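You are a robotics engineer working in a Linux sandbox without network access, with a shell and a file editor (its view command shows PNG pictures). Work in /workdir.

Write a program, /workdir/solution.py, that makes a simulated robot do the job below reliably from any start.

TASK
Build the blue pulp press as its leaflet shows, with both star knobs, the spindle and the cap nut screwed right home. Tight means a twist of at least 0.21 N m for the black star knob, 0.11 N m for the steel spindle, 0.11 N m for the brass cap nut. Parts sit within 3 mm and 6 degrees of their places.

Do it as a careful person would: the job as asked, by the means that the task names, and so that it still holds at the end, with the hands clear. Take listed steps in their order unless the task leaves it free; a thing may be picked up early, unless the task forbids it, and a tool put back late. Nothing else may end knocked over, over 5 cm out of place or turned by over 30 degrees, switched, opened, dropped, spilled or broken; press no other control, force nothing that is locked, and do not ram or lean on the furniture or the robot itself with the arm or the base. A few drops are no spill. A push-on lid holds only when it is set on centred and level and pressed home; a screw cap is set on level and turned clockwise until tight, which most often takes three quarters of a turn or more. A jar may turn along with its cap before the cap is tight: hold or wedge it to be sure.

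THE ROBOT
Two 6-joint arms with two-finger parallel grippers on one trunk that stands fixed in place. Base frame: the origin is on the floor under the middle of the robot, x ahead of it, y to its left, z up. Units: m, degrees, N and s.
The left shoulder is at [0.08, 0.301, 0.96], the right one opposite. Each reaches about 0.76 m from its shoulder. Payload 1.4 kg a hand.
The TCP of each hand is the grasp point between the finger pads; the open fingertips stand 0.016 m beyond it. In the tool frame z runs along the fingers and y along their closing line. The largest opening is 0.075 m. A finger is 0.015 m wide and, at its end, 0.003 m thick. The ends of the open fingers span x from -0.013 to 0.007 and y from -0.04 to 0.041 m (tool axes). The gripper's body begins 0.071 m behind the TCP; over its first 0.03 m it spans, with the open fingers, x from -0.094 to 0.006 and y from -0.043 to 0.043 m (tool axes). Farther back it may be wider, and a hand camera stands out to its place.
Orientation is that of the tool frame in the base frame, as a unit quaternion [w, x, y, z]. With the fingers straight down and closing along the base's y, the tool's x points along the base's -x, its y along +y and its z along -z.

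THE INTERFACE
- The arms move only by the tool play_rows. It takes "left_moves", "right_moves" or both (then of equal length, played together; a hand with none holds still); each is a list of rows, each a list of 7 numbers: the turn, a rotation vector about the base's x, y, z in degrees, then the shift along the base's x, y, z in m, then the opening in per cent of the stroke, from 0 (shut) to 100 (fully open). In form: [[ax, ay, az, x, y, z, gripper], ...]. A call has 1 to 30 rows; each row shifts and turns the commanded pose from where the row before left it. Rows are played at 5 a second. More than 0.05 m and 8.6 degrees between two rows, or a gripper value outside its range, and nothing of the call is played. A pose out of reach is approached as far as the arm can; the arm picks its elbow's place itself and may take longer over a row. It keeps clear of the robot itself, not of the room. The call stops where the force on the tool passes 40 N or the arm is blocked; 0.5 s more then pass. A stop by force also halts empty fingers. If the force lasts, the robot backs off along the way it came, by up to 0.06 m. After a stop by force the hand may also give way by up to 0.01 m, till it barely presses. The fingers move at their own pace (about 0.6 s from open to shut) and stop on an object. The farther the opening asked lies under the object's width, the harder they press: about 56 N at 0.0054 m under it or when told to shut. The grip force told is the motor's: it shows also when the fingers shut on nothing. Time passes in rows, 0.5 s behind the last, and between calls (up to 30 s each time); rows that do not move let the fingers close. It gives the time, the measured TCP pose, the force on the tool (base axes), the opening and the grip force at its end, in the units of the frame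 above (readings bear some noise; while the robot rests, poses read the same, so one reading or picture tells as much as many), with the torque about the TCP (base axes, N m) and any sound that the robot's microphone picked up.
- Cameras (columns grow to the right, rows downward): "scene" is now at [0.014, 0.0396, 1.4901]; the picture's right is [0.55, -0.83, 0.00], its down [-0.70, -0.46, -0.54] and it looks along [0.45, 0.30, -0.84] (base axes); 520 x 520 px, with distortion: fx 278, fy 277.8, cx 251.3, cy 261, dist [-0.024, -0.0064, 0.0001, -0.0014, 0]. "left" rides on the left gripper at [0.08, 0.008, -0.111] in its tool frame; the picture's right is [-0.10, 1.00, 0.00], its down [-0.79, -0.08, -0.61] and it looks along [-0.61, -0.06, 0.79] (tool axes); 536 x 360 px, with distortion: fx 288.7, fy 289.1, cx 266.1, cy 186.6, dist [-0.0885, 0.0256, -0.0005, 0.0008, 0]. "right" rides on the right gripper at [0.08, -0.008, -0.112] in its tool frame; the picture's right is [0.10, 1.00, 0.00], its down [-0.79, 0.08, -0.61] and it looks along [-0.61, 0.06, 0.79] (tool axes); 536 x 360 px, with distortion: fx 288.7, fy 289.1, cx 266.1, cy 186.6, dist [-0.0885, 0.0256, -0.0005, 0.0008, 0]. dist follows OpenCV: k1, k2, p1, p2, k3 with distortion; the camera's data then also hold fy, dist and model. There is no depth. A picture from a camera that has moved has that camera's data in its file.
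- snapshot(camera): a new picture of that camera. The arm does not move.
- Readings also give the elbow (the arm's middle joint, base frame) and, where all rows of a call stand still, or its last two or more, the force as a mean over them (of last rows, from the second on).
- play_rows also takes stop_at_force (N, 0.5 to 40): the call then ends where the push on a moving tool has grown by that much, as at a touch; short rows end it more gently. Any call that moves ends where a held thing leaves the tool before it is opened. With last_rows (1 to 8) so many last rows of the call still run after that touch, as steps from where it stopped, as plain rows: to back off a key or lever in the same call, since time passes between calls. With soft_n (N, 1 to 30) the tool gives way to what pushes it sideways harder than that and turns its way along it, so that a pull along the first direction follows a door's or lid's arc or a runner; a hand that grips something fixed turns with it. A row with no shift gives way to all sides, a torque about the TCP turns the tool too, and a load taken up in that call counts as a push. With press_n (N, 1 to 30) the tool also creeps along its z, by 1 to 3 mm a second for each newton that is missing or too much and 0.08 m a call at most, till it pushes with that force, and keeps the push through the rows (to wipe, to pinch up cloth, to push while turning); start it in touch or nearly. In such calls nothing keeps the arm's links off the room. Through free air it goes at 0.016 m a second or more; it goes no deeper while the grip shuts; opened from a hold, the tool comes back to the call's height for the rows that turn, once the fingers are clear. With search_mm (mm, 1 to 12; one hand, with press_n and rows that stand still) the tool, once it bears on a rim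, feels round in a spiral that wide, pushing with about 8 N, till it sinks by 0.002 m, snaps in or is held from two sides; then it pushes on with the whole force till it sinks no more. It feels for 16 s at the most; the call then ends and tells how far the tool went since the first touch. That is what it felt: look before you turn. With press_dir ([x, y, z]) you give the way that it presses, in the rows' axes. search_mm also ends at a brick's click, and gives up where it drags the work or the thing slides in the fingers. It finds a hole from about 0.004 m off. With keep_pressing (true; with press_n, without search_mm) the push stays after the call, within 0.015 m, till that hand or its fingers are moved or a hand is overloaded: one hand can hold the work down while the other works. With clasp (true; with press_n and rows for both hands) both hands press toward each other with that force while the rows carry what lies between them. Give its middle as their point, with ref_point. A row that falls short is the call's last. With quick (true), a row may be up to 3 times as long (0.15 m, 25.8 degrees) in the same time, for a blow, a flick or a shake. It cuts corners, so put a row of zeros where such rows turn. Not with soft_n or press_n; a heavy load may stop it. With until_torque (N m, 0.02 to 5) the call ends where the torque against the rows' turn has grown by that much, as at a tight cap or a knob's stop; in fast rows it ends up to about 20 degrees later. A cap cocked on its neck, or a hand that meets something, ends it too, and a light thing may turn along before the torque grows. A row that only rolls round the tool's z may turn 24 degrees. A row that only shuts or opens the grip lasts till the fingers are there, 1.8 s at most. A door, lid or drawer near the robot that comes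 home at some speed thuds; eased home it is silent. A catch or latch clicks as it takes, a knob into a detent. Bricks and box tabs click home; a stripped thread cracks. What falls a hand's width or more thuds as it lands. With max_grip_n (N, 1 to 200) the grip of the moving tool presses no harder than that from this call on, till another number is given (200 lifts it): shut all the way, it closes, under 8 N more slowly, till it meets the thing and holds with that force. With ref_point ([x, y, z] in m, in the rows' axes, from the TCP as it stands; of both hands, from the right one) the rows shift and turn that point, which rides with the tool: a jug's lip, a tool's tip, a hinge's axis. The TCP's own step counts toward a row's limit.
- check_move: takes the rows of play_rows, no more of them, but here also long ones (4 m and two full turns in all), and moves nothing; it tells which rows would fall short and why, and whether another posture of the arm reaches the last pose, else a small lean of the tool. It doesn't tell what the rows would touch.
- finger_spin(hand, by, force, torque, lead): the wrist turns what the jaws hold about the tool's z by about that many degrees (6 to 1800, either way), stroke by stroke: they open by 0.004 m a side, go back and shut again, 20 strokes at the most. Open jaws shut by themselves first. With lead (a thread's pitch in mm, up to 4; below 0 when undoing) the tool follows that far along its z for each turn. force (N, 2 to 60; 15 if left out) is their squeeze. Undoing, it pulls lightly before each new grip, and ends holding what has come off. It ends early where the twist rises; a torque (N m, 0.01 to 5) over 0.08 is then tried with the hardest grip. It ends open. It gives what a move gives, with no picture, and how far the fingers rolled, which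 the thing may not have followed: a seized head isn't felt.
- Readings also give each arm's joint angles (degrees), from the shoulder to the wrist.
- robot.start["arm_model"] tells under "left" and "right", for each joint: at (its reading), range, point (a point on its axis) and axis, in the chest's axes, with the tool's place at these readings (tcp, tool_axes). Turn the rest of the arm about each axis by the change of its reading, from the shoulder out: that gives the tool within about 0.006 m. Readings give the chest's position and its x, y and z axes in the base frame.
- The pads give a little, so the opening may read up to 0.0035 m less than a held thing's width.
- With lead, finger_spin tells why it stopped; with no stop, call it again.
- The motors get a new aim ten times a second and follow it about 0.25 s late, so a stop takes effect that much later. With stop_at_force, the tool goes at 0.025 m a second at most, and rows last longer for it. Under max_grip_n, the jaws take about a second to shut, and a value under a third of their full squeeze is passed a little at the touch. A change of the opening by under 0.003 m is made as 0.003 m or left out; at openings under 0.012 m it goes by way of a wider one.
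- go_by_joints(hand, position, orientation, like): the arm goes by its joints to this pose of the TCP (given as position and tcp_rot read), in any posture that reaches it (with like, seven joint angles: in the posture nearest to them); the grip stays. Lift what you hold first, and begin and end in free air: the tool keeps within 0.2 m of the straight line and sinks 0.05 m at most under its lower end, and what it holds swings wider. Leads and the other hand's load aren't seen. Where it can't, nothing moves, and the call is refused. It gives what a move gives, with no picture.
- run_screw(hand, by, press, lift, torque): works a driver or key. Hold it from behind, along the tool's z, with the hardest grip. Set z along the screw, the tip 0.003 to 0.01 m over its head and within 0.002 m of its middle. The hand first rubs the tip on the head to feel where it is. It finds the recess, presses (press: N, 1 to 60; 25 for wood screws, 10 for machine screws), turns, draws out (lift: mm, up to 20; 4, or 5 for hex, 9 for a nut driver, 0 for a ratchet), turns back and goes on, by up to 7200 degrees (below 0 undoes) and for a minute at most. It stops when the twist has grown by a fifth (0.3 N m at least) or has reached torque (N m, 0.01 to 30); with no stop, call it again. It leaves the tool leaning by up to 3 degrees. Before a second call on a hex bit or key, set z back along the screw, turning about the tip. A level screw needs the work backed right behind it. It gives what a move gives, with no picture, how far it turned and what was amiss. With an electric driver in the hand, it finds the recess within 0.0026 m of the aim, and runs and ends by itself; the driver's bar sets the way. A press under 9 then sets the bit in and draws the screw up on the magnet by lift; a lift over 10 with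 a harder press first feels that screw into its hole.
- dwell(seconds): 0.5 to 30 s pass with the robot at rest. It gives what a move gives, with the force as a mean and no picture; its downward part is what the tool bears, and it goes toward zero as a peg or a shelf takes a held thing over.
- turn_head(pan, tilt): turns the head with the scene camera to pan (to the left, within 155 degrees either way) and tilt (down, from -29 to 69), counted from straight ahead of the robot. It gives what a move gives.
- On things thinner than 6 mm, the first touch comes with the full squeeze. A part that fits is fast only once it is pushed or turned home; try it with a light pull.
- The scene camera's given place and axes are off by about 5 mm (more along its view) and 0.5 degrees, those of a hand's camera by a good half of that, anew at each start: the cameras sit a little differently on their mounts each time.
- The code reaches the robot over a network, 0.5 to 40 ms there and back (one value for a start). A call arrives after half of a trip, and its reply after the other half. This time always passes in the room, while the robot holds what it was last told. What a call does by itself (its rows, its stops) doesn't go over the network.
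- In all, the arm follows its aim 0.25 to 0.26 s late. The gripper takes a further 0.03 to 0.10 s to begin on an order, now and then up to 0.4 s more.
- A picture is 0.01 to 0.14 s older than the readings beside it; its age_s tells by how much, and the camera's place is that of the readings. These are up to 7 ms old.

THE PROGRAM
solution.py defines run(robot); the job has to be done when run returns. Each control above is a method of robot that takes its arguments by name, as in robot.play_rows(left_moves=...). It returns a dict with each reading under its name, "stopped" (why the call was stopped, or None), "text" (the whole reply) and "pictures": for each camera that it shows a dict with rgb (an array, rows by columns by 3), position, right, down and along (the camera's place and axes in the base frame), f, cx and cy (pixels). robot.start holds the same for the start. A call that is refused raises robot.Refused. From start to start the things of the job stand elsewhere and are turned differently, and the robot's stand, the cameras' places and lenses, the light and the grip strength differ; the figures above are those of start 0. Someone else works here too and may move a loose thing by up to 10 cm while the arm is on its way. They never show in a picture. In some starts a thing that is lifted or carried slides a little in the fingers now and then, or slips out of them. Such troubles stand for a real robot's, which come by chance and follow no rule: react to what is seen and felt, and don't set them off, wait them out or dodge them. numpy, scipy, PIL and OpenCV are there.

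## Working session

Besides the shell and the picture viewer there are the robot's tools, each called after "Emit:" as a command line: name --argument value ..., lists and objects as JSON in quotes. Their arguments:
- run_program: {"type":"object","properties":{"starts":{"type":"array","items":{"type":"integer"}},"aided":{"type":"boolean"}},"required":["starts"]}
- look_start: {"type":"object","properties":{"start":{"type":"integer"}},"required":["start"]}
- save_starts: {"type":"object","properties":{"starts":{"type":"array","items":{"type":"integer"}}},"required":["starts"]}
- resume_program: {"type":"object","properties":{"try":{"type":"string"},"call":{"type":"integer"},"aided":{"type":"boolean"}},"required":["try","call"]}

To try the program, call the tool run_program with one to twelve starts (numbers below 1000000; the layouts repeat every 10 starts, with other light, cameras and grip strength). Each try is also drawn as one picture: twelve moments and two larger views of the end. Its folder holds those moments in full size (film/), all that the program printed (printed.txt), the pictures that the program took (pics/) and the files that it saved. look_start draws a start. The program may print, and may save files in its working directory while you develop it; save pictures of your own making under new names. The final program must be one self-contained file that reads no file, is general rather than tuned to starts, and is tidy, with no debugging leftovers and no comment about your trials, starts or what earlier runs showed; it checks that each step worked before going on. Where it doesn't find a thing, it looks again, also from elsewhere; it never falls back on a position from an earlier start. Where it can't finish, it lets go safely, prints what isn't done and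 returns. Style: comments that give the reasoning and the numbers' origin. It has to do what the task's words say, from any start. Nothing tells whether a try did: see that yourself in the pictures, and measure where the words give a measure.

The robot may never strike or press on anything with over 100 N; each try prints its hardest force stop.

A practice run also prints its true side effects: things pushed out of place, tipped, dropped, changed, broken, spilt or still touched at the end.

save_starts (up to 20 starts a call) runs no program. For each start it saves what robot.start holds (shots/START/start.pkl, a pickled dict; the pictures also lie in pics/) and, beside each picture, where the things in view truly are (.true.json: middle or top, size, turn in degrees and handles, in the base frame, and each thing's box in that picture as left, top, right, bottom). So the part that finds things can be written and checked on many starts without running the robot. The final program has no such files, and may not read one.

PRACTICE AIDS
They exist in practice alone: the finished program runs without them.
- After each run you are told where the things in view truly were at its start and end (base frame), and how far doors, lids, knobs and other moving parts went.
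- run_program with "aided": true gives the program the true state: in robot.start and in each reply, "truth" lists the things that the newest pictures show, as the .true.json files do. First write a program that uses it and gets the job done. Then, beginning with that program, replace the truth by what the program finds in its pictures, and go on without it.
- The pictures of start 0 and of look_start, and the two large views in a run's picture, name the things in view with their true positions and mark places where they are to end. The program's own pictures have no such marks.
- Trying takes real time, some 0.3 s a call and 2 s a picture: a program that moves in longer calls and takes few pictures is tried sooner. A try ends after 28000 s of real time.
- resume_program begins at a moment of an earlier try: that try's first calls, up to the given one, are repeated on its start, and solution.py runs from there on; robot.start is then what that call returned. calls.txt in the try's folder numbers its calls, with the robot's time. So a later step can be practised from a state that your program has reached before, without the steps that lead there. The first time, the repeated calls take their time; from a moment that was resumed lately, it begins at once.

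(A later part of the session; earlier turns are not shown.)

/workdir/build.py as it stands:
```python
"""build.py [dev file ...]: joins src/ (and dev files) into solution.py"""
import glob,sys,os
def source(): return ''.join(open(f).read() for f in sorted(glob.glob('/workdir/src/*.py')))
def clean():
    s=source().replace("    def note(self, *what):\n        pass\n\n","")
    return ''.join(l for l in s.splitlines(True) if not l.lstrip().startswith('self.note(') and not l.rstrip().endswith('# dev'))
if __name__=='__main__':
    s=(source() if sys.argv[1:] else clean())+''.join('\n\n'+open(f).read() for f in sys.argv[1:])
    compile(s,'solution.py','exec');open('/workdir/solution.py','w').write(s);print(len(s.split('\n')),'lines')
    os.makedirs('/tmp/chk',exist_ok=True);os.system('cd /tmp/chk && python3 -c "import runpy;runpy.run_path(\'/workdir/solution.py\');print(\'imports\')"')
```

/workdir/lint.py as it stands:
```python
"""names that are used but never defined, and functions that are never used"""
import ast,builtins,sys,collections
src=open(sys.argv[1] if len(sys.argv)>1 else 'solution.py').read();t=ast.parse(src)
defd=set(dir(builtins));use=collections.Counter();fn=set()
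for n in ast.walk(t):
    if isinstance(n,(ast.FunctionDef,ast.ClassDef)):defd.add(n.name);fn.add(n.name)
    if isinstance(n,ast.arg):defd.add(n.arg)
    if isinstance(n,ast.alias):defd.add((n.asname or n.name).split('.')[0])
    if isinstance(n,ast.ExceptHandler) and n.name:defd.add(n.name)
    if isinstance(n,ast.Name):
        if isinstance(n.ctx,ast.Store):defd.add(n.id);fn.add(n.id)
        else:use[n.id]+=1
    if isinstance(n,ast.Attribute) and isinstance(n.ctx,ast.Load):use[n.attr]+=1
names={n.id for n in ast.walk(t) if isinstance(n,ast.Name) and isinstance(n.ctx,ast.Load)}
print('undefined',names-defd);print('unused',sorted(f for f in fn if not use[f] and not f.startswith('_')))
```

View /tmp/a.png

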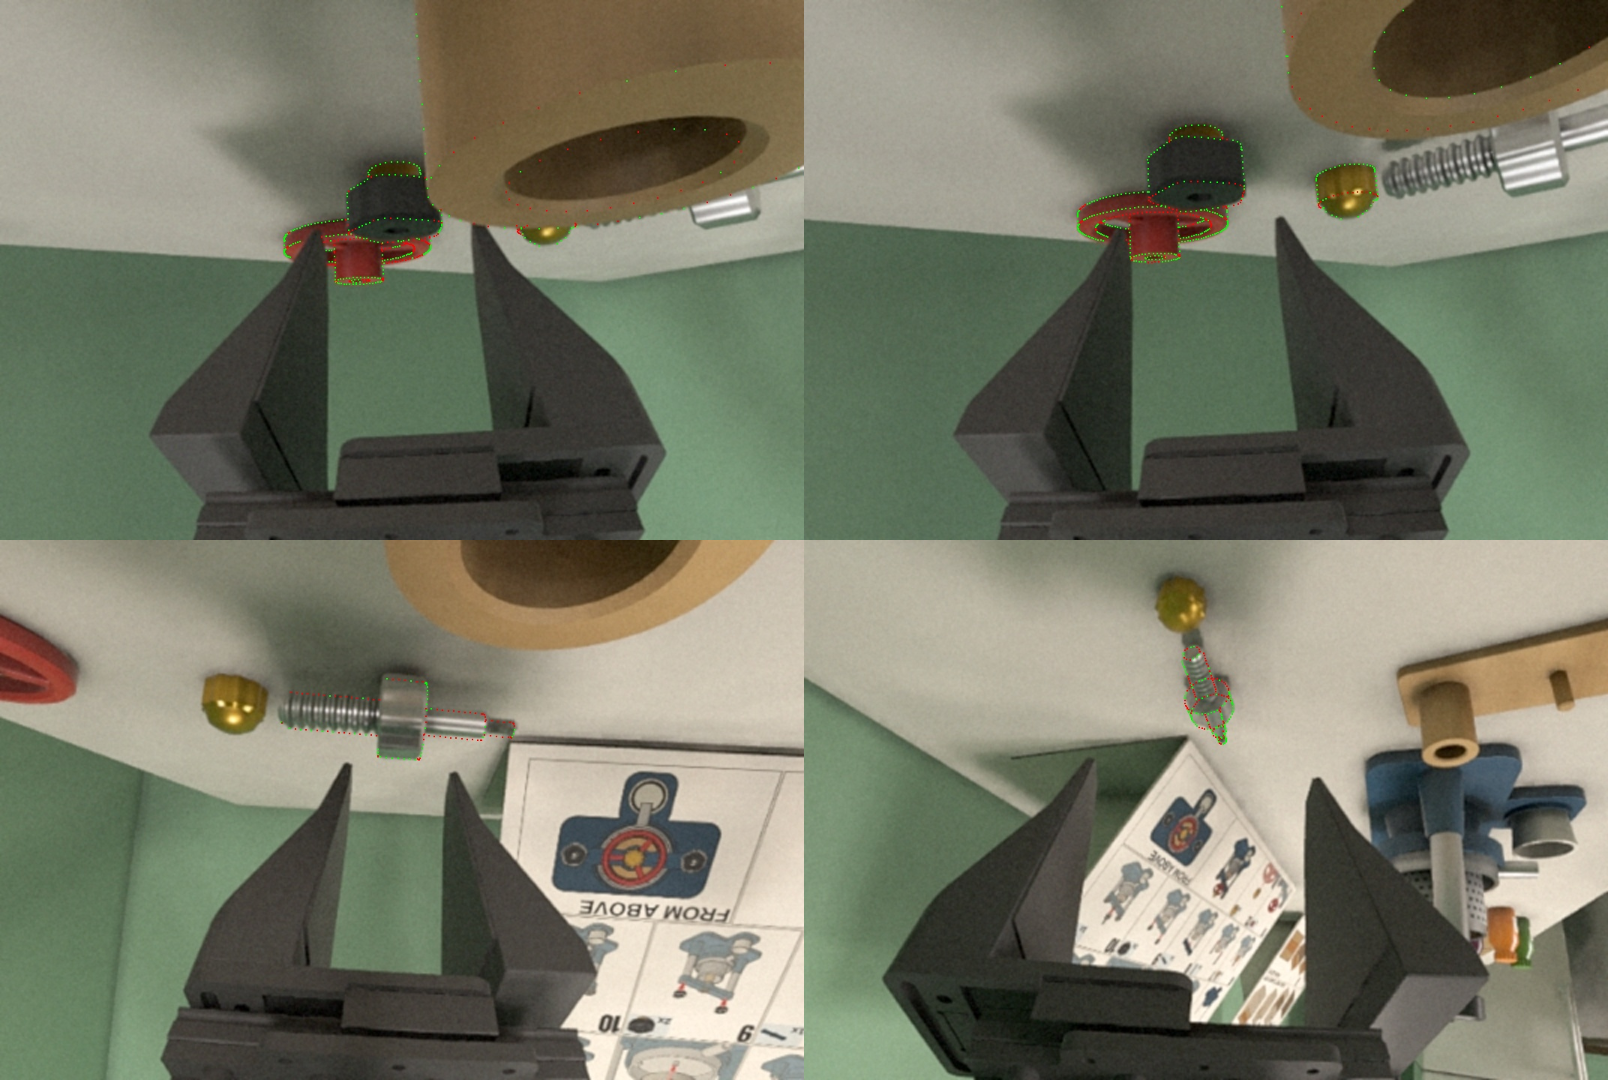

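```bash
cd /workdir && sed -n 232,280p runs/032_start162/dev.txt | grep -v "   true\|   truth" | cut -c1-220; for r in runs/02[4-9]* runs/032*; do grep -A14 -E "plan spindle [0-9.]+ [01] 18[05] " $r/dev.txt 2>/dev/null | grep -E "\] grip" | sed "s|^|$r |"; done | cut -c1-120
```

```text
[614] plan pillar 0.97 1 40 30.00 105.00 True
[622] eye #71 0.70 0.71
[624] eye #72 0.77 0.93
   trim [[-2.7,2.6,1.5 -0.8,2.4,3.6 -1.3,1.5,2.9]] rot [-0.1  0.2 -0.2]
   trim [[-1.0,0.2,-2.2 -1.4,0.2,-2.4 -1.4,0.2,-1.9 -0.9,0.1,-1.4 -1.1,-0.0,-1.3 0.0,-0.1,-0.7]] rot [-0.2  0.3  0.4]
[635] grip [ 0.2 -0.3 -0.4  0.2  0.   1.3] 0.0190
[637] hold #73 0.75 0.71 0.51 [-0.  -0.4  0.  -0.7 -0.2  0.1] inhand [ 0.5 -0.2  8.8] 39.60
[641] hold #74 0.76 0.78 0.72 [-0.1  6.3  0.1  0.9  0.2 -1.2] inhand [-3.4 -0.1 12.1] 45.90
[646] sight #75 0.51 0.72 inhand [-3.6 -0.1 12.4] 46.20
   trim [[0.3,0.0,2.6 0.1,-0.1,2.1]] rot [ 0.1 -0.4 -0. ]
[652] sight #76 0.53 0.73 inhand [-4.9 -0.  13.7] 47.50
[652] miss [-0.4 -0.2 -0.5  0.8 -0.5  3.8]
   trim [[0.8,-0.5,3.8 0.7,-0.4,3.0 0.7,0.2,0.9 0.2,0.1,0.0]] rot [-0.2  0.3 -0.7]
[659] sight #77 0.45 0.78 inhand [-5.3  0.1 14.1] 48.30
[659] miss [ 0.   1.  -1.1  1.2  0.1 -0.7]
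   trim [[1.2,0.1,-0.7 0.8,0.0,-1.5 0.8,0.0,-1.4 0.8,-0.0,-1.7 0.3,-0.1,1.2]] rot [ 0.2  0.6 -1.1]
[667] sight #78 0.54 0.75 inhand [-5.5  0.2 14.3] 48.30
[667] miss [ 0.4  1.  -1.2  1.8  0.5  1.9]
[668] depth 0.0003 [   1.1    0.9  -76.6    1.6    0.3 -113.7]
   trim [[1.3,0.2,-2.6 1.2,0.2,-3.0 -0.1,-0.3,-2.1]] rot [ 0.1  1.6 -1.2]
[675] sight #79 0.53 0.77 inhand [-4.2  0.1 13. ] 47.00
[675] miss [-0.6  2.8 -1.4 -1.5 -0.4  3.2]
   trim [[-2.7,0.2,-1.2 -2.3,-0.2,-0.8 -1.2,-0.0,0.9 -1.1,-0.0,1.0 -1.0,-0.7,0.8 2.0,0.5,4.5 1.5,0.3,-0.6 1.3,0.2,-1.2 1.2,0.2,-1.3 1.1,0.1,-1.4 1.1,0.0,-0.8 -1.7,-0.9,-1.1 -1.1,-0.6,-0.4]] rot [-0.4  0.1  0.9]
[692] sight #80 0.44 0.73 inhand [-5.   0.1 13.9] 48.10
[692] miss [-0.4  0.5  0.5 -1.2 -1.4 -3.1]
   trim [[-1.2,-1.4,-3.1 0.3,-0.7,0.6 -0.1,0.1,0.1]] rot [0.2 0.3 0.1]
[698] sight #81 0.46 0.70 inhand [-4.9  0.1 13.9] 48.30
[698] miss [ 0.3 -0.1 -0.   0.9  0.6 -1. ]
[699] depth 0.0026 [   0.1   -0.7  -75.5    0.7    0.7 -111.4]
[700] depth 0.0023 [   0.4    0.8  -75.5   -0.9   -0.6 -111.7]
[702] hold #82 0.88 0.78 0.69 [ 0.  -1.  -0.1  0.  -0.  -0.1] inhand [-4.3  0.2 13. ] 47.40
   trim [[0.2,-0.3,-0.6 0.2,-0.3,-0.4 -0.1,0.2,-0.6 -0.1,0.2,-0.8 -0.2,0.2,-1.2 -0.1,0.2,-1.0 -0.1,0.2,-0.8 -0.1,0.1,-0.7 -0.0,0.1,-0.1 -0.3,0.0,1.5]] rot [-0.2  2.  -0.2]
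[715] sight #83 0.37 0.78 inhand [-4.7  0.2 13.6] 47.50
[715] miss [-0.2  2.5 -0.3 -0.8  0.6  1.6]
[716] depth 0.0014 [   1.5    2.2  -75.7   -2.4    0.3 -112.6]
[717] depth 0.0014 [   0.2    1.1  -75.6   -3.    -1.4 -112.6]
[723] sight #84 0.53 0.81 inhand [-4.3  0.2 13. ] 47.20
   trim [[-0.7,0.6,-1.3 -0.8,0.5,-1.3 -0.0,0.8,0.3 -0.1,0.0,-0.4]] rot [-0.4 -0.1  0.5]
[731] sight #85 0.56 0.77 inhand [-4.1  0.1 12.8] 47.00
[731] miss [-0.5 -0.2  0.4  0.2 -0.5  0.7]
[732] depth 0.0033 [  -0.7   -0.2  -75.1    0.3   -0.5 -110.7]
[733] depth 0.0075 [   0.1   -0.1  -75.2    0.1    1.6 -106.5]
   trim [[-10.4,-3.8,0.0 -10.3,-3.8,0.0 -10.6,-3.5,-0.1 -10.2,-3.3,-4.6 -10.3,-3.3,-4.6]] rot [-1.3  3.6  0. ]
[740] seat [  0.8   2.7 -75.4 -11.9  -3.9  -3. ]
[746] sight #86 0.49 0.51
[746] set pillar [-0.1   0.02  0.1 ] 0.57 75.41 0.51
== checkpoint pillar 746 t 1244.9 wall 1625 cpu 241 MB 473
[746] plan yoke 0.70 0 50 30.00 30.00 True
runs/024_start53 [980] grip [ 0.1 -0.   0.6  0.3 -0.5  1. ] 0.0156
runs/024_start54 [788] grip [ 0.4  0.  -0.7 -0.5 -0.   0. ] 0.0157
runs/024_start55 [996] grip [-0.  -0.1  0.   1.9  0.4  2. ] 0.0154
runs/024_start56 [883] grip [-0.  -0.   0.2 -0.8 -0.3  1.3] 0.0154
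runs/024_start57 [814] grip [-0.3  0.1 -0.1 -0.  -0.2 -0.1] 0.0156
runs/024_start59 [996] grip [ 0.1 -0.1  0.4  1.3 -0.6  1.7] 0.0152
runs/025_start65 [908] grip [-0.   0.3 -0.3 -0.5 -0.3  0.2] 0.0156
runs/026_start83 [902] grip [-0.2  0.  -0.3  0.1 -0.4  1.7] 0.0154
runs/026_start84 [931] grip [ 0.2 -0.1  0.1 -0.3  0.3  2.1] 0.0155
runs/026_start85 [858] grip [ 0.1 -0.  -0.1  0.1  0.   1.6] 0.0157
runs/026_start85 [908] grip [0.  0.1 0.1 0.2 0.4 1.7] 0.0157
runs/026_start86 [899] grip [-0.1 -0.1  0.1 -0.4  0.8 -0.4] 0.0000
runs/026_start86 [967] grip [ 1.3  1.3 -2.2 -0.5  0.9  3.8] 0.0156
runs/026_start87 [836] grip [ 0.7 -0.4 -1.5  0.5  0.7  1.9] 0.0154
runs/028_start133 [998] grip [-0.1  0.2  0.  -0.1  0.5  1. ] 0.0157
runs/028_start134 [1025] grip [ 0.3  0.  -0.6 -0.8 -0.3  1.3] 0.0156
runs/028_start135 [1059] grip [ 0.3  0.1 -0.3  0.  -1.   2. ] 0.0155
runs/028_start137 [966] grip [ 0.3  0.3 -0.5 -0.6  0.   1.3] 0.0155
runs/028_start138 [913] grip [ 0.1 -0.5 -1.3  0.1  0.4  1.5] 0.0155
runs/028_start139 [1075] grip [-0.  -0.   0.2  1.7  0.8  3.5] 0.0154
runs/029_start143 [872] grip [-0.   0.4  0.  -1.5 -0.5  0.2] 0.0156
runs/029_start144 [1008] grip [ 0.3 -0.  -0.4  1.1 -0.3  1.2] 0.0155
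runs/029_start145 [930] grip [-0.2  0.4 -0.1 -0.2 -0.1 -0.4] 0.0000
runs/029_start145 [960] grip [-0.   0.  -0.   0.5 -0.1  2.1] 0.0156
runs/029_start146 [893] grip [ 0.5 -0.2 -0.7  1.6  0.7  2.7] 0.0153
runs/029_start147 [856] grip [ 0.4 -0.1 -0.8  0.2 -0.1  1.8] 0.0154
runs/029_start149 [1023] grip [ 0.  -0.1 -0.2 -0.4 -0.2  2.3] 0.0155
runs/029_start149 [1058] grip [ 0.   0.1 -1.4  1.  -0.4  2.2] 0.0155
runs/032_start163 [880] grip [-0.1 -0.   0.8  1.   0.4  2.8] 0.0155
runs/032_start164 [900] grip [ 0.3  0.2  0.   0.5 -0.2  0.5] 0.0156
runs/032_start165 [915] grip [-0.1  0.1 -0.6 -0.5 -0.7  0.1] 0.0156
runs/032_start166 [1018] grip [-0.1 -0.  -0.1 -0.  -0.   0.5] 0.0000
runs/032_start166 [1090] grip [-0.   0.1  1.5 -0.4  0.3  0.2] 0.0157
runs/032_start167 [918] grip [ 0.5 -0.2 -1.1  0.5  0.   1.5] 0.0154
runs/032_start169 [1013] grip [ 0.1  0.3 -0.6  0.3 -0.3  0.9] 0.0157
```

```bash
cd /workdir && python3 build.py && python3 lint.py; sed -n 1,135p solution.py
```

```text
imports
2893 lines
undefined set()
unused []
"""Builds the blue pulp press in the order of its leaflet.

Lengths are in m and angles in degrees, but shapes are drawn up in mm. A pose is a
4 x 4 matrix; most functions also take whole stacks of them.
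"""
import collections
import contextlib
import copy
import functools
import itertools
from typing import NamedTuple

import cv2
import numpy as np
from scipy.optimize import least_squares
from scipy.sparse.csgraph import dijkstra
from scipy.spatial import ConvexHull, cKDTree
from scipy.spatial.distance import cdist
from scipy.spatial.transform import Rotation

MM = 0.001


# ---------------------------------------------------------------------------- poses

def shift(x=0.0, y=0.0, z=0.0):
    x, y, z = np.broadcast_arrays(x, y, z)
    T = np.tile(np.eye(4), x.shape + (1, 1))
    T[..., :3, 3] = np.stack([x, y, z], -1)
    return T


def turn(axis, degrees):
    a = np.radians(degrees)
    i, j = {"x": (1, 2), "y": (2, 0), "z": (0, 1)}[axis]
    T = np.tile(np.eye(4), np.shape(a) + (1, 1))
    T[..., i, i] = T[..., j, j] = np.cos(a)
    T[..., j, i], T[..., i, j] = np.sin(a), -np.sin(a)
    return T


def pose(R, p):
    T = shift(*np.moveaxis(np.asarray(p, float), -1, 0))
    T[..., :3, :3] = R
    return T


def inverse(T):
    R = np.swapaxes(T[..., :3, :3], -1, -2)
    return pose(R, -(R @ T[..., :3, 3:])[..., 0])


def squared(T):
    """T with its axes at right angles again; rounding errors would grow with each update."""
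    U, _, V = np.linalg.svd(T[:3, :3])
    return pose(U @ V, T[:3, 3])


def carried(T, points):
    """Points of the frame T, in the frame that T is given in."""
    moved = np.asarray(points) @ np.swapaxes(T[..., :3, :3], -1, -2)
    return moved + (T[..., :3, 3] if np.ndim(points) == 1 else T[..., None, :3, 3])


def nudged(T, twist):
    """T turned about its own origin (twist[:3]) and shifted (twist[3:]), in outer axes."""
    R = Rotation.from_rotvec(twist[..., :3], degrees=True).as_matrix()
    return pose(R @ T[..., :3, :3], T[..., :3, 3] + twist[..., 3:])


def gap(A, B):
    """The twist that takes pose A to pose B."""
    R = B[..., :3, :3] @ np.swapaxes(A[..., :3, :3], -1, -2)
    return np.concatenate([Rotation.from_matrix(R).as_rotvec(degrees=True),
                           B[..., :3, 3] - A[..., :3, 3]], -1)


def norm(v):
    return np.sqrt(np.sum(np.square(v), -1))


def unit(v):
    return v / (norm(v)[..., None] + 1e-12)


def bearing(v):
    return np.degrees(np.arctan2(v[..., 1], v[..., 0]))


def wrapped(angle, period=360):
    return (angle + period / 2) % period - period / 2


def lean(T):
    """Angle between a pose's z and the vertical."""
    return np.degrees(np.arccos(np.clip(T[..., 2, 2], -1, 1)))


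def grid(*axes):
    return [a.ravel() for a in np.meshgrid(*axes, indexing="ij")]


class Frame:
    """A pose that may ride on another: a part on the press or in a hand, a hand's camera."""

    def __init__(self, local, parent=None):
        self.local, self.parent = local, parent

    @property
    def T(self):
        return self.local if self.parent is None else self.parent.T @ self.local

    @T.setter
    def T(self, T):
        self.local = squared(T if self.parent is None else inverse(self.parent.T) @ T)

    def attach(self, parent):
        T, self.parent = self.T, parent
        self.T = T

    def chain(self):
        return [self] + (self.parent.chain() if self.parent else [])


# --------------------------------------------------------------------------- solids
# One description of each thing serves for its edges in a picture, for what it hides
# and for the room that the arms have to leave it.

EDGE_STEP = 2 * MM      # about 3 px in a hand's close view: samples are near independent


def steps(length, least=2):
    """Evenly spread fractions along an edge."""
    n = max(least, int(length / EDGE_STEP))
    return (np.arange(n)[:, None] + 0.5) / n
```

```bash
cd /workdir && cat src/30_kinematics.py src/40_vision.py; grep -n -i -E "note|# dev|debug|trial|start [0-9]|layout|run [0-9]|truth|open\(|pickle|imwrite|TODO" solution.py; awk 'length>100' solution.py | wc -l
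```

```text
# ----------------------------------------------------------------------- the arms' build
# From robot.start["arm_model"]. Of the seven joints that are read, the third never moves;
# the other six are: swing, shoulder, elbow, and the wrist's pitch, yaw and roll.
# `side` is 1 for the left arm and -1 for the right, its mirror image.

SIDES = {"left": 1, "right": -1}
LOWEST = np.array([-148, -88, 2, -88, 2, -118.0])
HIGHEST = np.array([173, 118, 175, 88, 178, 118.0])
UPPER_ARM, FOREARM, WRIST = 0.264, np.hypot(0.245, 0.06), 0.074
CROOK = np.degrees(np.arctan2(0.06, 0.245))     # the elbow's reading with the arm straight
TOOL = shift(0.044, 0, 0.1663)                  # the TCP, from where yaw and roll axes meet
STIFFNESS = np.radians([80, 80, 80, 10, 10, 10])    # N m a degree, from force against lag
DOWN = turn("y", 180)                           # fingers down, camera towards -x
WIDEST = 0.075


def shoulder(side):
    return np.array([0.06, 0.3 * side, 0.96])


def links(side, q):
    """The frames that follow the six joints. Each link lies along its frame's z."""
    q = np.moveaxis(q, -1, 0)
    swing = shift(*shoulder(side)) @ turn("z", -side * q[0])
    upper = swing @ shift(0.02) @ turn("y", q[1])
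    fore = upper @ shift(z=UPPER_ARM) @ turn("y", q[2] - CROOK)
    pitch = fore @ shift(z=FOREARM) @ turn("y", q[3] + CROOK)
    yaw = pitch @ shift(z=WRIST) @ turn("x", -side * (q[4] - 90))
    return swing, upper, fore, pitch, yaw, yaw @ turn("z", -side * q[5])


def tool_pose(side, q):
    return links(side, q)[5] @ TOOL


def jacobian(side, q, point=None):
    """The tool's twist (at `point`, else at the TCP) for one degree of each joint."""
    frames = links(side, q)
    point = (frames[5] @ TOOL)[:3, 3] if point is None else point
    columns = []
    for T, axis, sign in zip(frames, (2, 1, 1, 1, 0, 2), (-side, 1, 1, 1, -side, -side)):
        w = sign * T[:3, axis]
        columns.append(np.r_[w, np.radians(np.cross(w, point - T[:3, 3]))])
    return np.array(columns).T


def joints_for(side, T):
    """Joint angles for a tool pose, elbow up. Out of reach, the arm comes out straight."""
    x, z = T[..., :3, 0], T[..., :3, 2]
    wrist = (T @ inverse(TOOL))[..., :3, 3] - shoulder(side)
    swing = turn("z", bearing(wrist))
    out, across = swing[..., :3, 0], swing[..., :3, 1]
    pitch = np.arctan2((z * out).sum(-1), z[..., 2]) % (2 * np.pi)
    a = norm(wrist[..., :2]) - 0.02 - WRIST * np.sin(pitch)
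    b = wrist[..., 2] - WRIST * np.cos(pitch)
    bend = np.arccos(np.clip((a * a + b * b - UPPER_ARM ** 2 - FOREARM ** 2)
                             / (2 * UPPER_ARM * FOREARM), -1, 1))
    lift = np.arctan2(a, b) - np.arctan2(FOREARM * np.sin(bend),
                                         UPPER_ARM + FOREARM * np.cos(bend))
    yaw = np.arccos(np.clip(-side * (z * across).sum(-1), -1, 1))
    x0 = (swing @ turn("y", np.degrees(pitch)))[..., :3, 0]
    roll = -side * np.arctan2((np.cross(x0, x) * z).sum(-1), (x0 * x).sum(-1))
    lift, bend, pitch, yaw, roll = np.degrees([lift, bend, pitch, yaw, roll])
    return np.stack([-side * bearing(wrist), lift, bend + CROOK,
                     pitch - lift - bend - CROOK, yaw, roll], -1)


def attainable(q):
    """The nearest angles that the robot is sure to accept as an aim."""
    return np.clip(q, np.maximum(LOWEST + 0.5, [-180, -180, CROOK + 6, -180, -180, -180]),
                   HIGHEST - 0.5)


def leeway(q):
    """Degrees to the nearest joint limit. An elbow within 10 degrees of straight counts as
    one, for there the robot's own solution strays, and so does a wrist near gimbal lock."""
    low = np.maximum(LOWEST, [-180, -180, CROOK + 10, -180, 15, -180])
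    high = np.minimum(HIGHEST, [180, 180, 180, 180, 165, 180])
    return np.minimum(q - low, high - q).min(-1)


# The hand in its tool frame, in mm, measured in pictures. A finger is a wedge; its sections
# are (z, back edge's x, thickness), and its front face lies at x = 7.
FINGER = [(16, -6, 3), (-12, -30, 7.5), (-54, -67, 25), (-70, -80, 25)]
# The left hand's finger outlines as its camera sees them, y counted from each pad's face.
FINGER_OUTLINES = {
    -1: [(-38, -1.1, -22.4), (-5.6, 0.6, 13.9), (5.7, 0, 16.3), (7.1, -2.2, 15.7),
         (7.1, -7.1, -11.6), (6.9, -24.8, -53.4), (7, -24.7, -61)],
    1: [(-29.8, 1, -13.6), (-5.9, 0.2, 14.9), (5.5, 0.6, 17.1), (6.8, 2.9, 16.5),
        (7.2, 7.6, -11.7), (6.5, 24, -49.2), (4.7, 25.3, -66)]}


def hand_shape(opening):
    """Fingers and rail, for what they hide."""
    solids = [Prism(-90, -66, box(-94, 8, -50, 50), seen="")]
    for sign in (-1, 1):
        for pair in zip(FINGER, FINGER[1:]):
            solids.append(Hull([(x, sign * y, z) for z, back, thick in pair
                                for x in (back - 1, 8) for y in (0, thick + 1)],
                               shift(y=sign * opening / 2)))
    return Shape(*solids)


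def finger_outlines(side, opening):
    return Shape(*[Outline(np.array(line) * [1, side, 1], shift(y=sign * side * opening / 2))
                   for sign, line in FINGER_OUTLINES.items()])


def finger_balls(opening):
    balls = []
    for z in (14, 7, -1, -11, -23, -37, -51, -63):
        back, thick = (np.interp(-z, [-f[0] for f in FINGER], [f[i] for f in FINGER])
                       for i in (1, 2))
        r = max(thick / 2, 2)
        for x in np.linspace(back + r, 7 - r, 3 if z > 5 else 4):
            balls += [(x, sign * (opening / MM / 2 + r), z, r) for sign in (-1, 1)]
    return np.array(balls) * MM


def body_balls(side):
    """Balls (x, y, z, radius) that cover the arm short of its fingers, link by link."""
    hand = [(x, y, -80, 13) for x in (-4, -24, -44, -64, -84) for y in (-34, -12, 12, 34)]
    hand += [(-44, 0, -105, 30), (-44, 0, -135, 30), (-82, 0, -97, 16),
             (87, 8 * side, -120, 19), (62, 6 * side, -123, 8), (45, 4 * side, -124, 8),
             (28, 3 * side, -125, 8), (10, 0, -125, 10)]
    upper = [(0, 0, z, 48) for z in (150, 205, 264)]
    fore = [(-58 * (1 - z / 252), 0, z, r) for z, r in (
        (0, 42), (45, 42), (90, 42), (130, 42), (165, 42), (198, 48), (226, 51), (252, 51))]
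    pitch = [(0, 0, 74, 43), (-55, 0, 74, 45), (-45, 0, 30, 36)]
    return [np.array(b) * MM for b in (upper, fore, pitch, hand)]


def arm_balls(side, q, extra=np.zeros((0, 4))):
    """The arm as balls in the base frame, with `extra` ones that ride on the tool."""
    frames = links(side, q)
    upper, fore, pitch, hand = body_balls(side)
    groups = [(frames[1], upper), (frames[2], fore), (frames[3], pitch),
              (frames[5] @ TOOL, np.r_[hand, extra])]
    return (np.concatenate([carried(T, b[:, :3]) for T, b in groups], -2),
            np.concatenate([b[:, 3] for _, b in groups]))


# The robot's own trunk: the beam, the housings of both shoulders and the post of its head.
TRUNK = Thing("trunk", Shape(
    Prism(700, 905, box(-70, 155, -430, 430), seen=""),
    *[Tube(900, 1010, 55, at=at(60, y), seen="") for y in (-300, 300)],
    Tube(900, 1450, 45, at=at(-30), seen="")), np.eye(4))


# --------------------------------------------------------------------------- pictures

class View:
    """A picture, the frame of its camera, and the hands and arms that stood in its way."""

    def __init__(self, picture, camera, hands, balls):
        self.rgb, self.camera, self.hands, self.balls = picture["rgb"], camera, hands, balls
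        self.focal = np.array([picture["f"], picture["fy"]])
        self.middle = np.array([picture["cx"], picture["cy"]])
        self.lens = picture["dist"]
        self.size = np.array(self.rgb.shape[1::-1])
        self.slope = slopes(self.rgb)

    @property
    def eye(self):
        return self.camera.T[:3, 3]

    def project(self, P):
        """Pixels of points; those behind the camera or far aside land outside the picture."""
        C = carried(inverse(self.camera.T), P)
        xy = C[..., :2] / np.maximum(C[..., 2:], 1e-6)
        x, y, rr = xy[..., 0], xy[..., 1], np.square(xy).sum(-1)
        k1, k2, p1, p2, k3 = self.lens
        bent = (xy * (1 + rr * (k1 + rr * (k2 + rr * k3)))[..., None]
                + np.stack([2 * p1 * x * y + p2 * (rr + 2 * x * x),
                            2 * p2 * x * y + p1 * (rr + 2 * y * y)], -1))
        return np.where((rr < 2.2)[..., None], bent * self.focal + self.middle, -99.0)

    def inside(self, uv):
        return ((uv > 3) & (uv < self.size - 4)).all(-1)

    def shows(self, P, things):
        """Which of the points are in the picture with nothing in front of them."""
        shown = self.inside(self.project(P))
        shown[shown] = in_sight(P[shown], self.eye, self.hands + list(things), self.balls)
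        return shown

    def edges(self, thing, things):
        """A thing's visible edge points, their pixels, the normals there, and how much each
        counts: samples that lie within 3 px of each other tell nothing new."""
        T = thing.T
        P, tangent = thing.shape.edges(carried(inverse(T), self.eye))
        P, tangent = carried(T, P), tangent @ T[:3, :3].T
        shown = self.shows(P, things)
        P, tangent = P[shown], tangent[shown]
        uv = self.project(P)
        along = (self.project(P + 0.1 * EDGE_STEP * tangent) - uv) * 10
        return P, uv, unit(along)[:, ::-1] * [-1, 1], np.minimum(norm(along) / 3, 1)

    def contrast(self, uv, normal):
        """The colour's slope across and along the expected edges."""
        gx, gy = (sampled(g, uv) for g in self.slope)
        nx, ny = normal[..., :1], normal[..., 1:]
        return norm(gx * nx + gy * ny), norm(gx * ny - gy * nx)

    def match(self, uv, normal, reach):
        """Offset to the best edge within `reach` px along each normal, and its clearness."""
        offsets = np.arange(-reach, reach + 0.01, 0.5)
        a, b = self.contrast(uv[:, None] + offsets[:, None] * normal[:, None], normal[:, None])
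        peak = np.zeros(a.shape, bool)
        peak[:, 1:-1] = (a[:, 1:-1] > a[:, :-2]) & (a[:, 1:-1] >= a[:, 2:])
        merit = (peak & (a > 1.5 * b)) * np.minimum(a, CLEAR_EDGE)
        merit = merit * np.exp(-2 * (offsets / reach) ** 2)
        i, j = np.arange(len(uv)), merit.argmax(1).clip(1, len(offsets) - 2)
        before, top, after = a[i, j - 1], a[i, j], a[i, j + 1]
        summit = 0.25 * (before - after) / np.minimum(before - 2 * top + after, -1e-9)
        found = merit[i, j] > 0
        return (np.where(found, offsets[j] + summit, 0),
                found * np.clip((top - FAINT_EDGE) / (CLEAR_EDGE - FAINT_EDGE), 0, 1))


# Slopes as a share of the local brightness for each px: the cameras' grain stays under the
# first figure, and the outline of a white part on the white table reaches about half the second.
FAINT_EDGE, CLEAR_EDGE = 0.02, 0.09


def slopes(rgb):
    smooth = cv2.GaussianBlur(rgb.astype(np.float32), (0, 0), 0.7)
    level = cv2.GaussianBlur(smooth.mean(2), (0, 0), 3)[..., None] + 30
    return [cv2.Scharr(smooth, -1, *d) / (32 * level) for d in ((1, 0), (0, 1))]


def sampled(image, uv):
    """An image's values at a table of pixels."""
    return cv2.remap(image, uv.astype(np.float32), None, cv2.INTER_LINEAR)


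def in_sight(P, eye, things, balls):
    clear = (passing(P, eye, balls[:, :3]) > balls[:, 3]).all(1)
    for thing in things:
        clear[clear] = ~thing.hides(P[clear], eye)
    return clear


def spread(turns=(0, 0, 0), shifts=(0, 0, 0)):
    """How far a frame may be off: one column of twist for each unit of its prior."""
    return np.diag(np.r_[np.broadcast_to(turns, 3), np.broadcast_to(shifts, 3) * MM])


def fit(views, subjects, things, freedom, reaches=(8, 8, 5, 5, 3, 3, 2, 2)):
    """Moves the frames in `freedom` till the subjects' edges lie on those of the pictures.

    `things` may hide them. Returns the share of each subject's edges that was found, the
    length of edge in view (in samples), and each frame's remaining covariance.
    """
    ends = np.cumsum([A.shape[1] for A in freedom.values()])
    blocks = {frame: slice(end - A.shape[1], end)
              for (frame, A), end in zip(freedom.items(), ends)}
    state = np.zeros(ends[-1])
    for reach in reaches:
        rows, offsets, weights = [np.zeros((0, len(state)))], [[]], [[]]
        found, in_view = dict.fromkeys(subjects, 0), dict.fromkeys(subjects, 1e-9)
        for view, thing in itertools.product(views, subjects):
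            P, uv, normal, share = view.edges(thing, things)
            if len(P) == 0:
                continue
            offset, clear = view.match(uv, normal, reach)
            found[thing] += share @ ((np.abs(offset) < 1) * np.minimum(4 * clear, 1))
            in_view[thing] += share.sum()
            pull = np.stack([((view.project(P + 1e-5 * e) - uv) * normal).sum(1) / 1e-5
                             for e in np.eye(3)], 1)
            J = np.zeros((len(P), len(state)))
            for sign, chain in ((1, thing.chain()), (-1, view.camera.chain())):
                for frame in (f for f in chain if f in freedom):
                    lever = np.radians(np.cross(P - frame.T[:3, 3], pull))
                    J[:, blocks[frame]] += sign * np.c_[lever, pull] @ freedom[frame]
            rows.append(J), offsets.append(offset), weights.append(share * clear)
        J, offset, weight = map(np.concatenate, (rows, offsets, weights))
        step = np.zeros(len(state))
        for _ in range(4):
            w = weight / (1 + ((offset - J @ step) / (reach / 4)) ** 2)
            information = J.T @ (J * w[:, None]) + np.eye(len(state))
            step = np.linalg.solve(information, J.T @ (w * offset) - state)
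        state += step
        changes = {f: inverse(f.T) @ nudged(f.T, A @ step[blocks[f]]) for f, A in freedom.items()}
        for frame, change in changes.items():
            frame.local = squared(frame.local @ change)
    doubt = np.linalg.inv(information)
    return ({t: found[t] / in_view[t] for t in subjects}, in_view,
            {f: A @ doubt[blocks[f], blocks[f]] @ A.T for f, A in freedom.items()})


def hunt(views, subjects, things, frame, twists):
    """Gives `frame` the one of many small twists that lays most edges on the pictures'. The
    largest has to gain 8 clear samples, so that grain alone moves nothing."""
    motions = nudged(frame.T, twists) @ inverse(frame.T)
    size = norm(twists / np.diag(spread(1, 1))) ** 2
    merit = -4 * CLEAR_EDGE * size / size.max()
    for view in views:
        riding = frame in view.camera.chain()
        for thing in subjects:
            P, _, normal, share = view.edges(thing, things)
            every = max(1, len(P) // 120)
            if len(P):
                uv = view.project(carried(inverse(motions) if riding else motions, P[::every]))
                a, b = view.contrast(uv, normal[None, ::every])
                merit += every * np.clip(a - b, 0, CLEAR_EDGE / 2) @ share[::every]
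    frame.T = nudged(frame.T, twists[merit.argmax()])


def twist_grid(*directions):
    """All sums of multiples: each direction is (twist, how many times either way)."""
    counts = grid(*[np.arange(-n, n + 1) for _, n in directions])
    return sum(np.outer(c, twist) for c, (twist, _) in zip(counts, directions))


def turning(axis, degrees, about=np.zeros(3)):
    """A small turn as a twist; `about` is its centre, from the frame's origin."""
    return degrees * np.r_[axis, np.radians(np.cross(about, axis))]


def sliding(axis, mm):
    return np.r_[0, 0, 0, np.asarray(axis) * mm * MM]
0
```

```bash
cd /workdir && cp solution.py old/solution_033.py && df -h . | tail -1
```

```text
/dev/vda        252G   22G   61G  26% /
```

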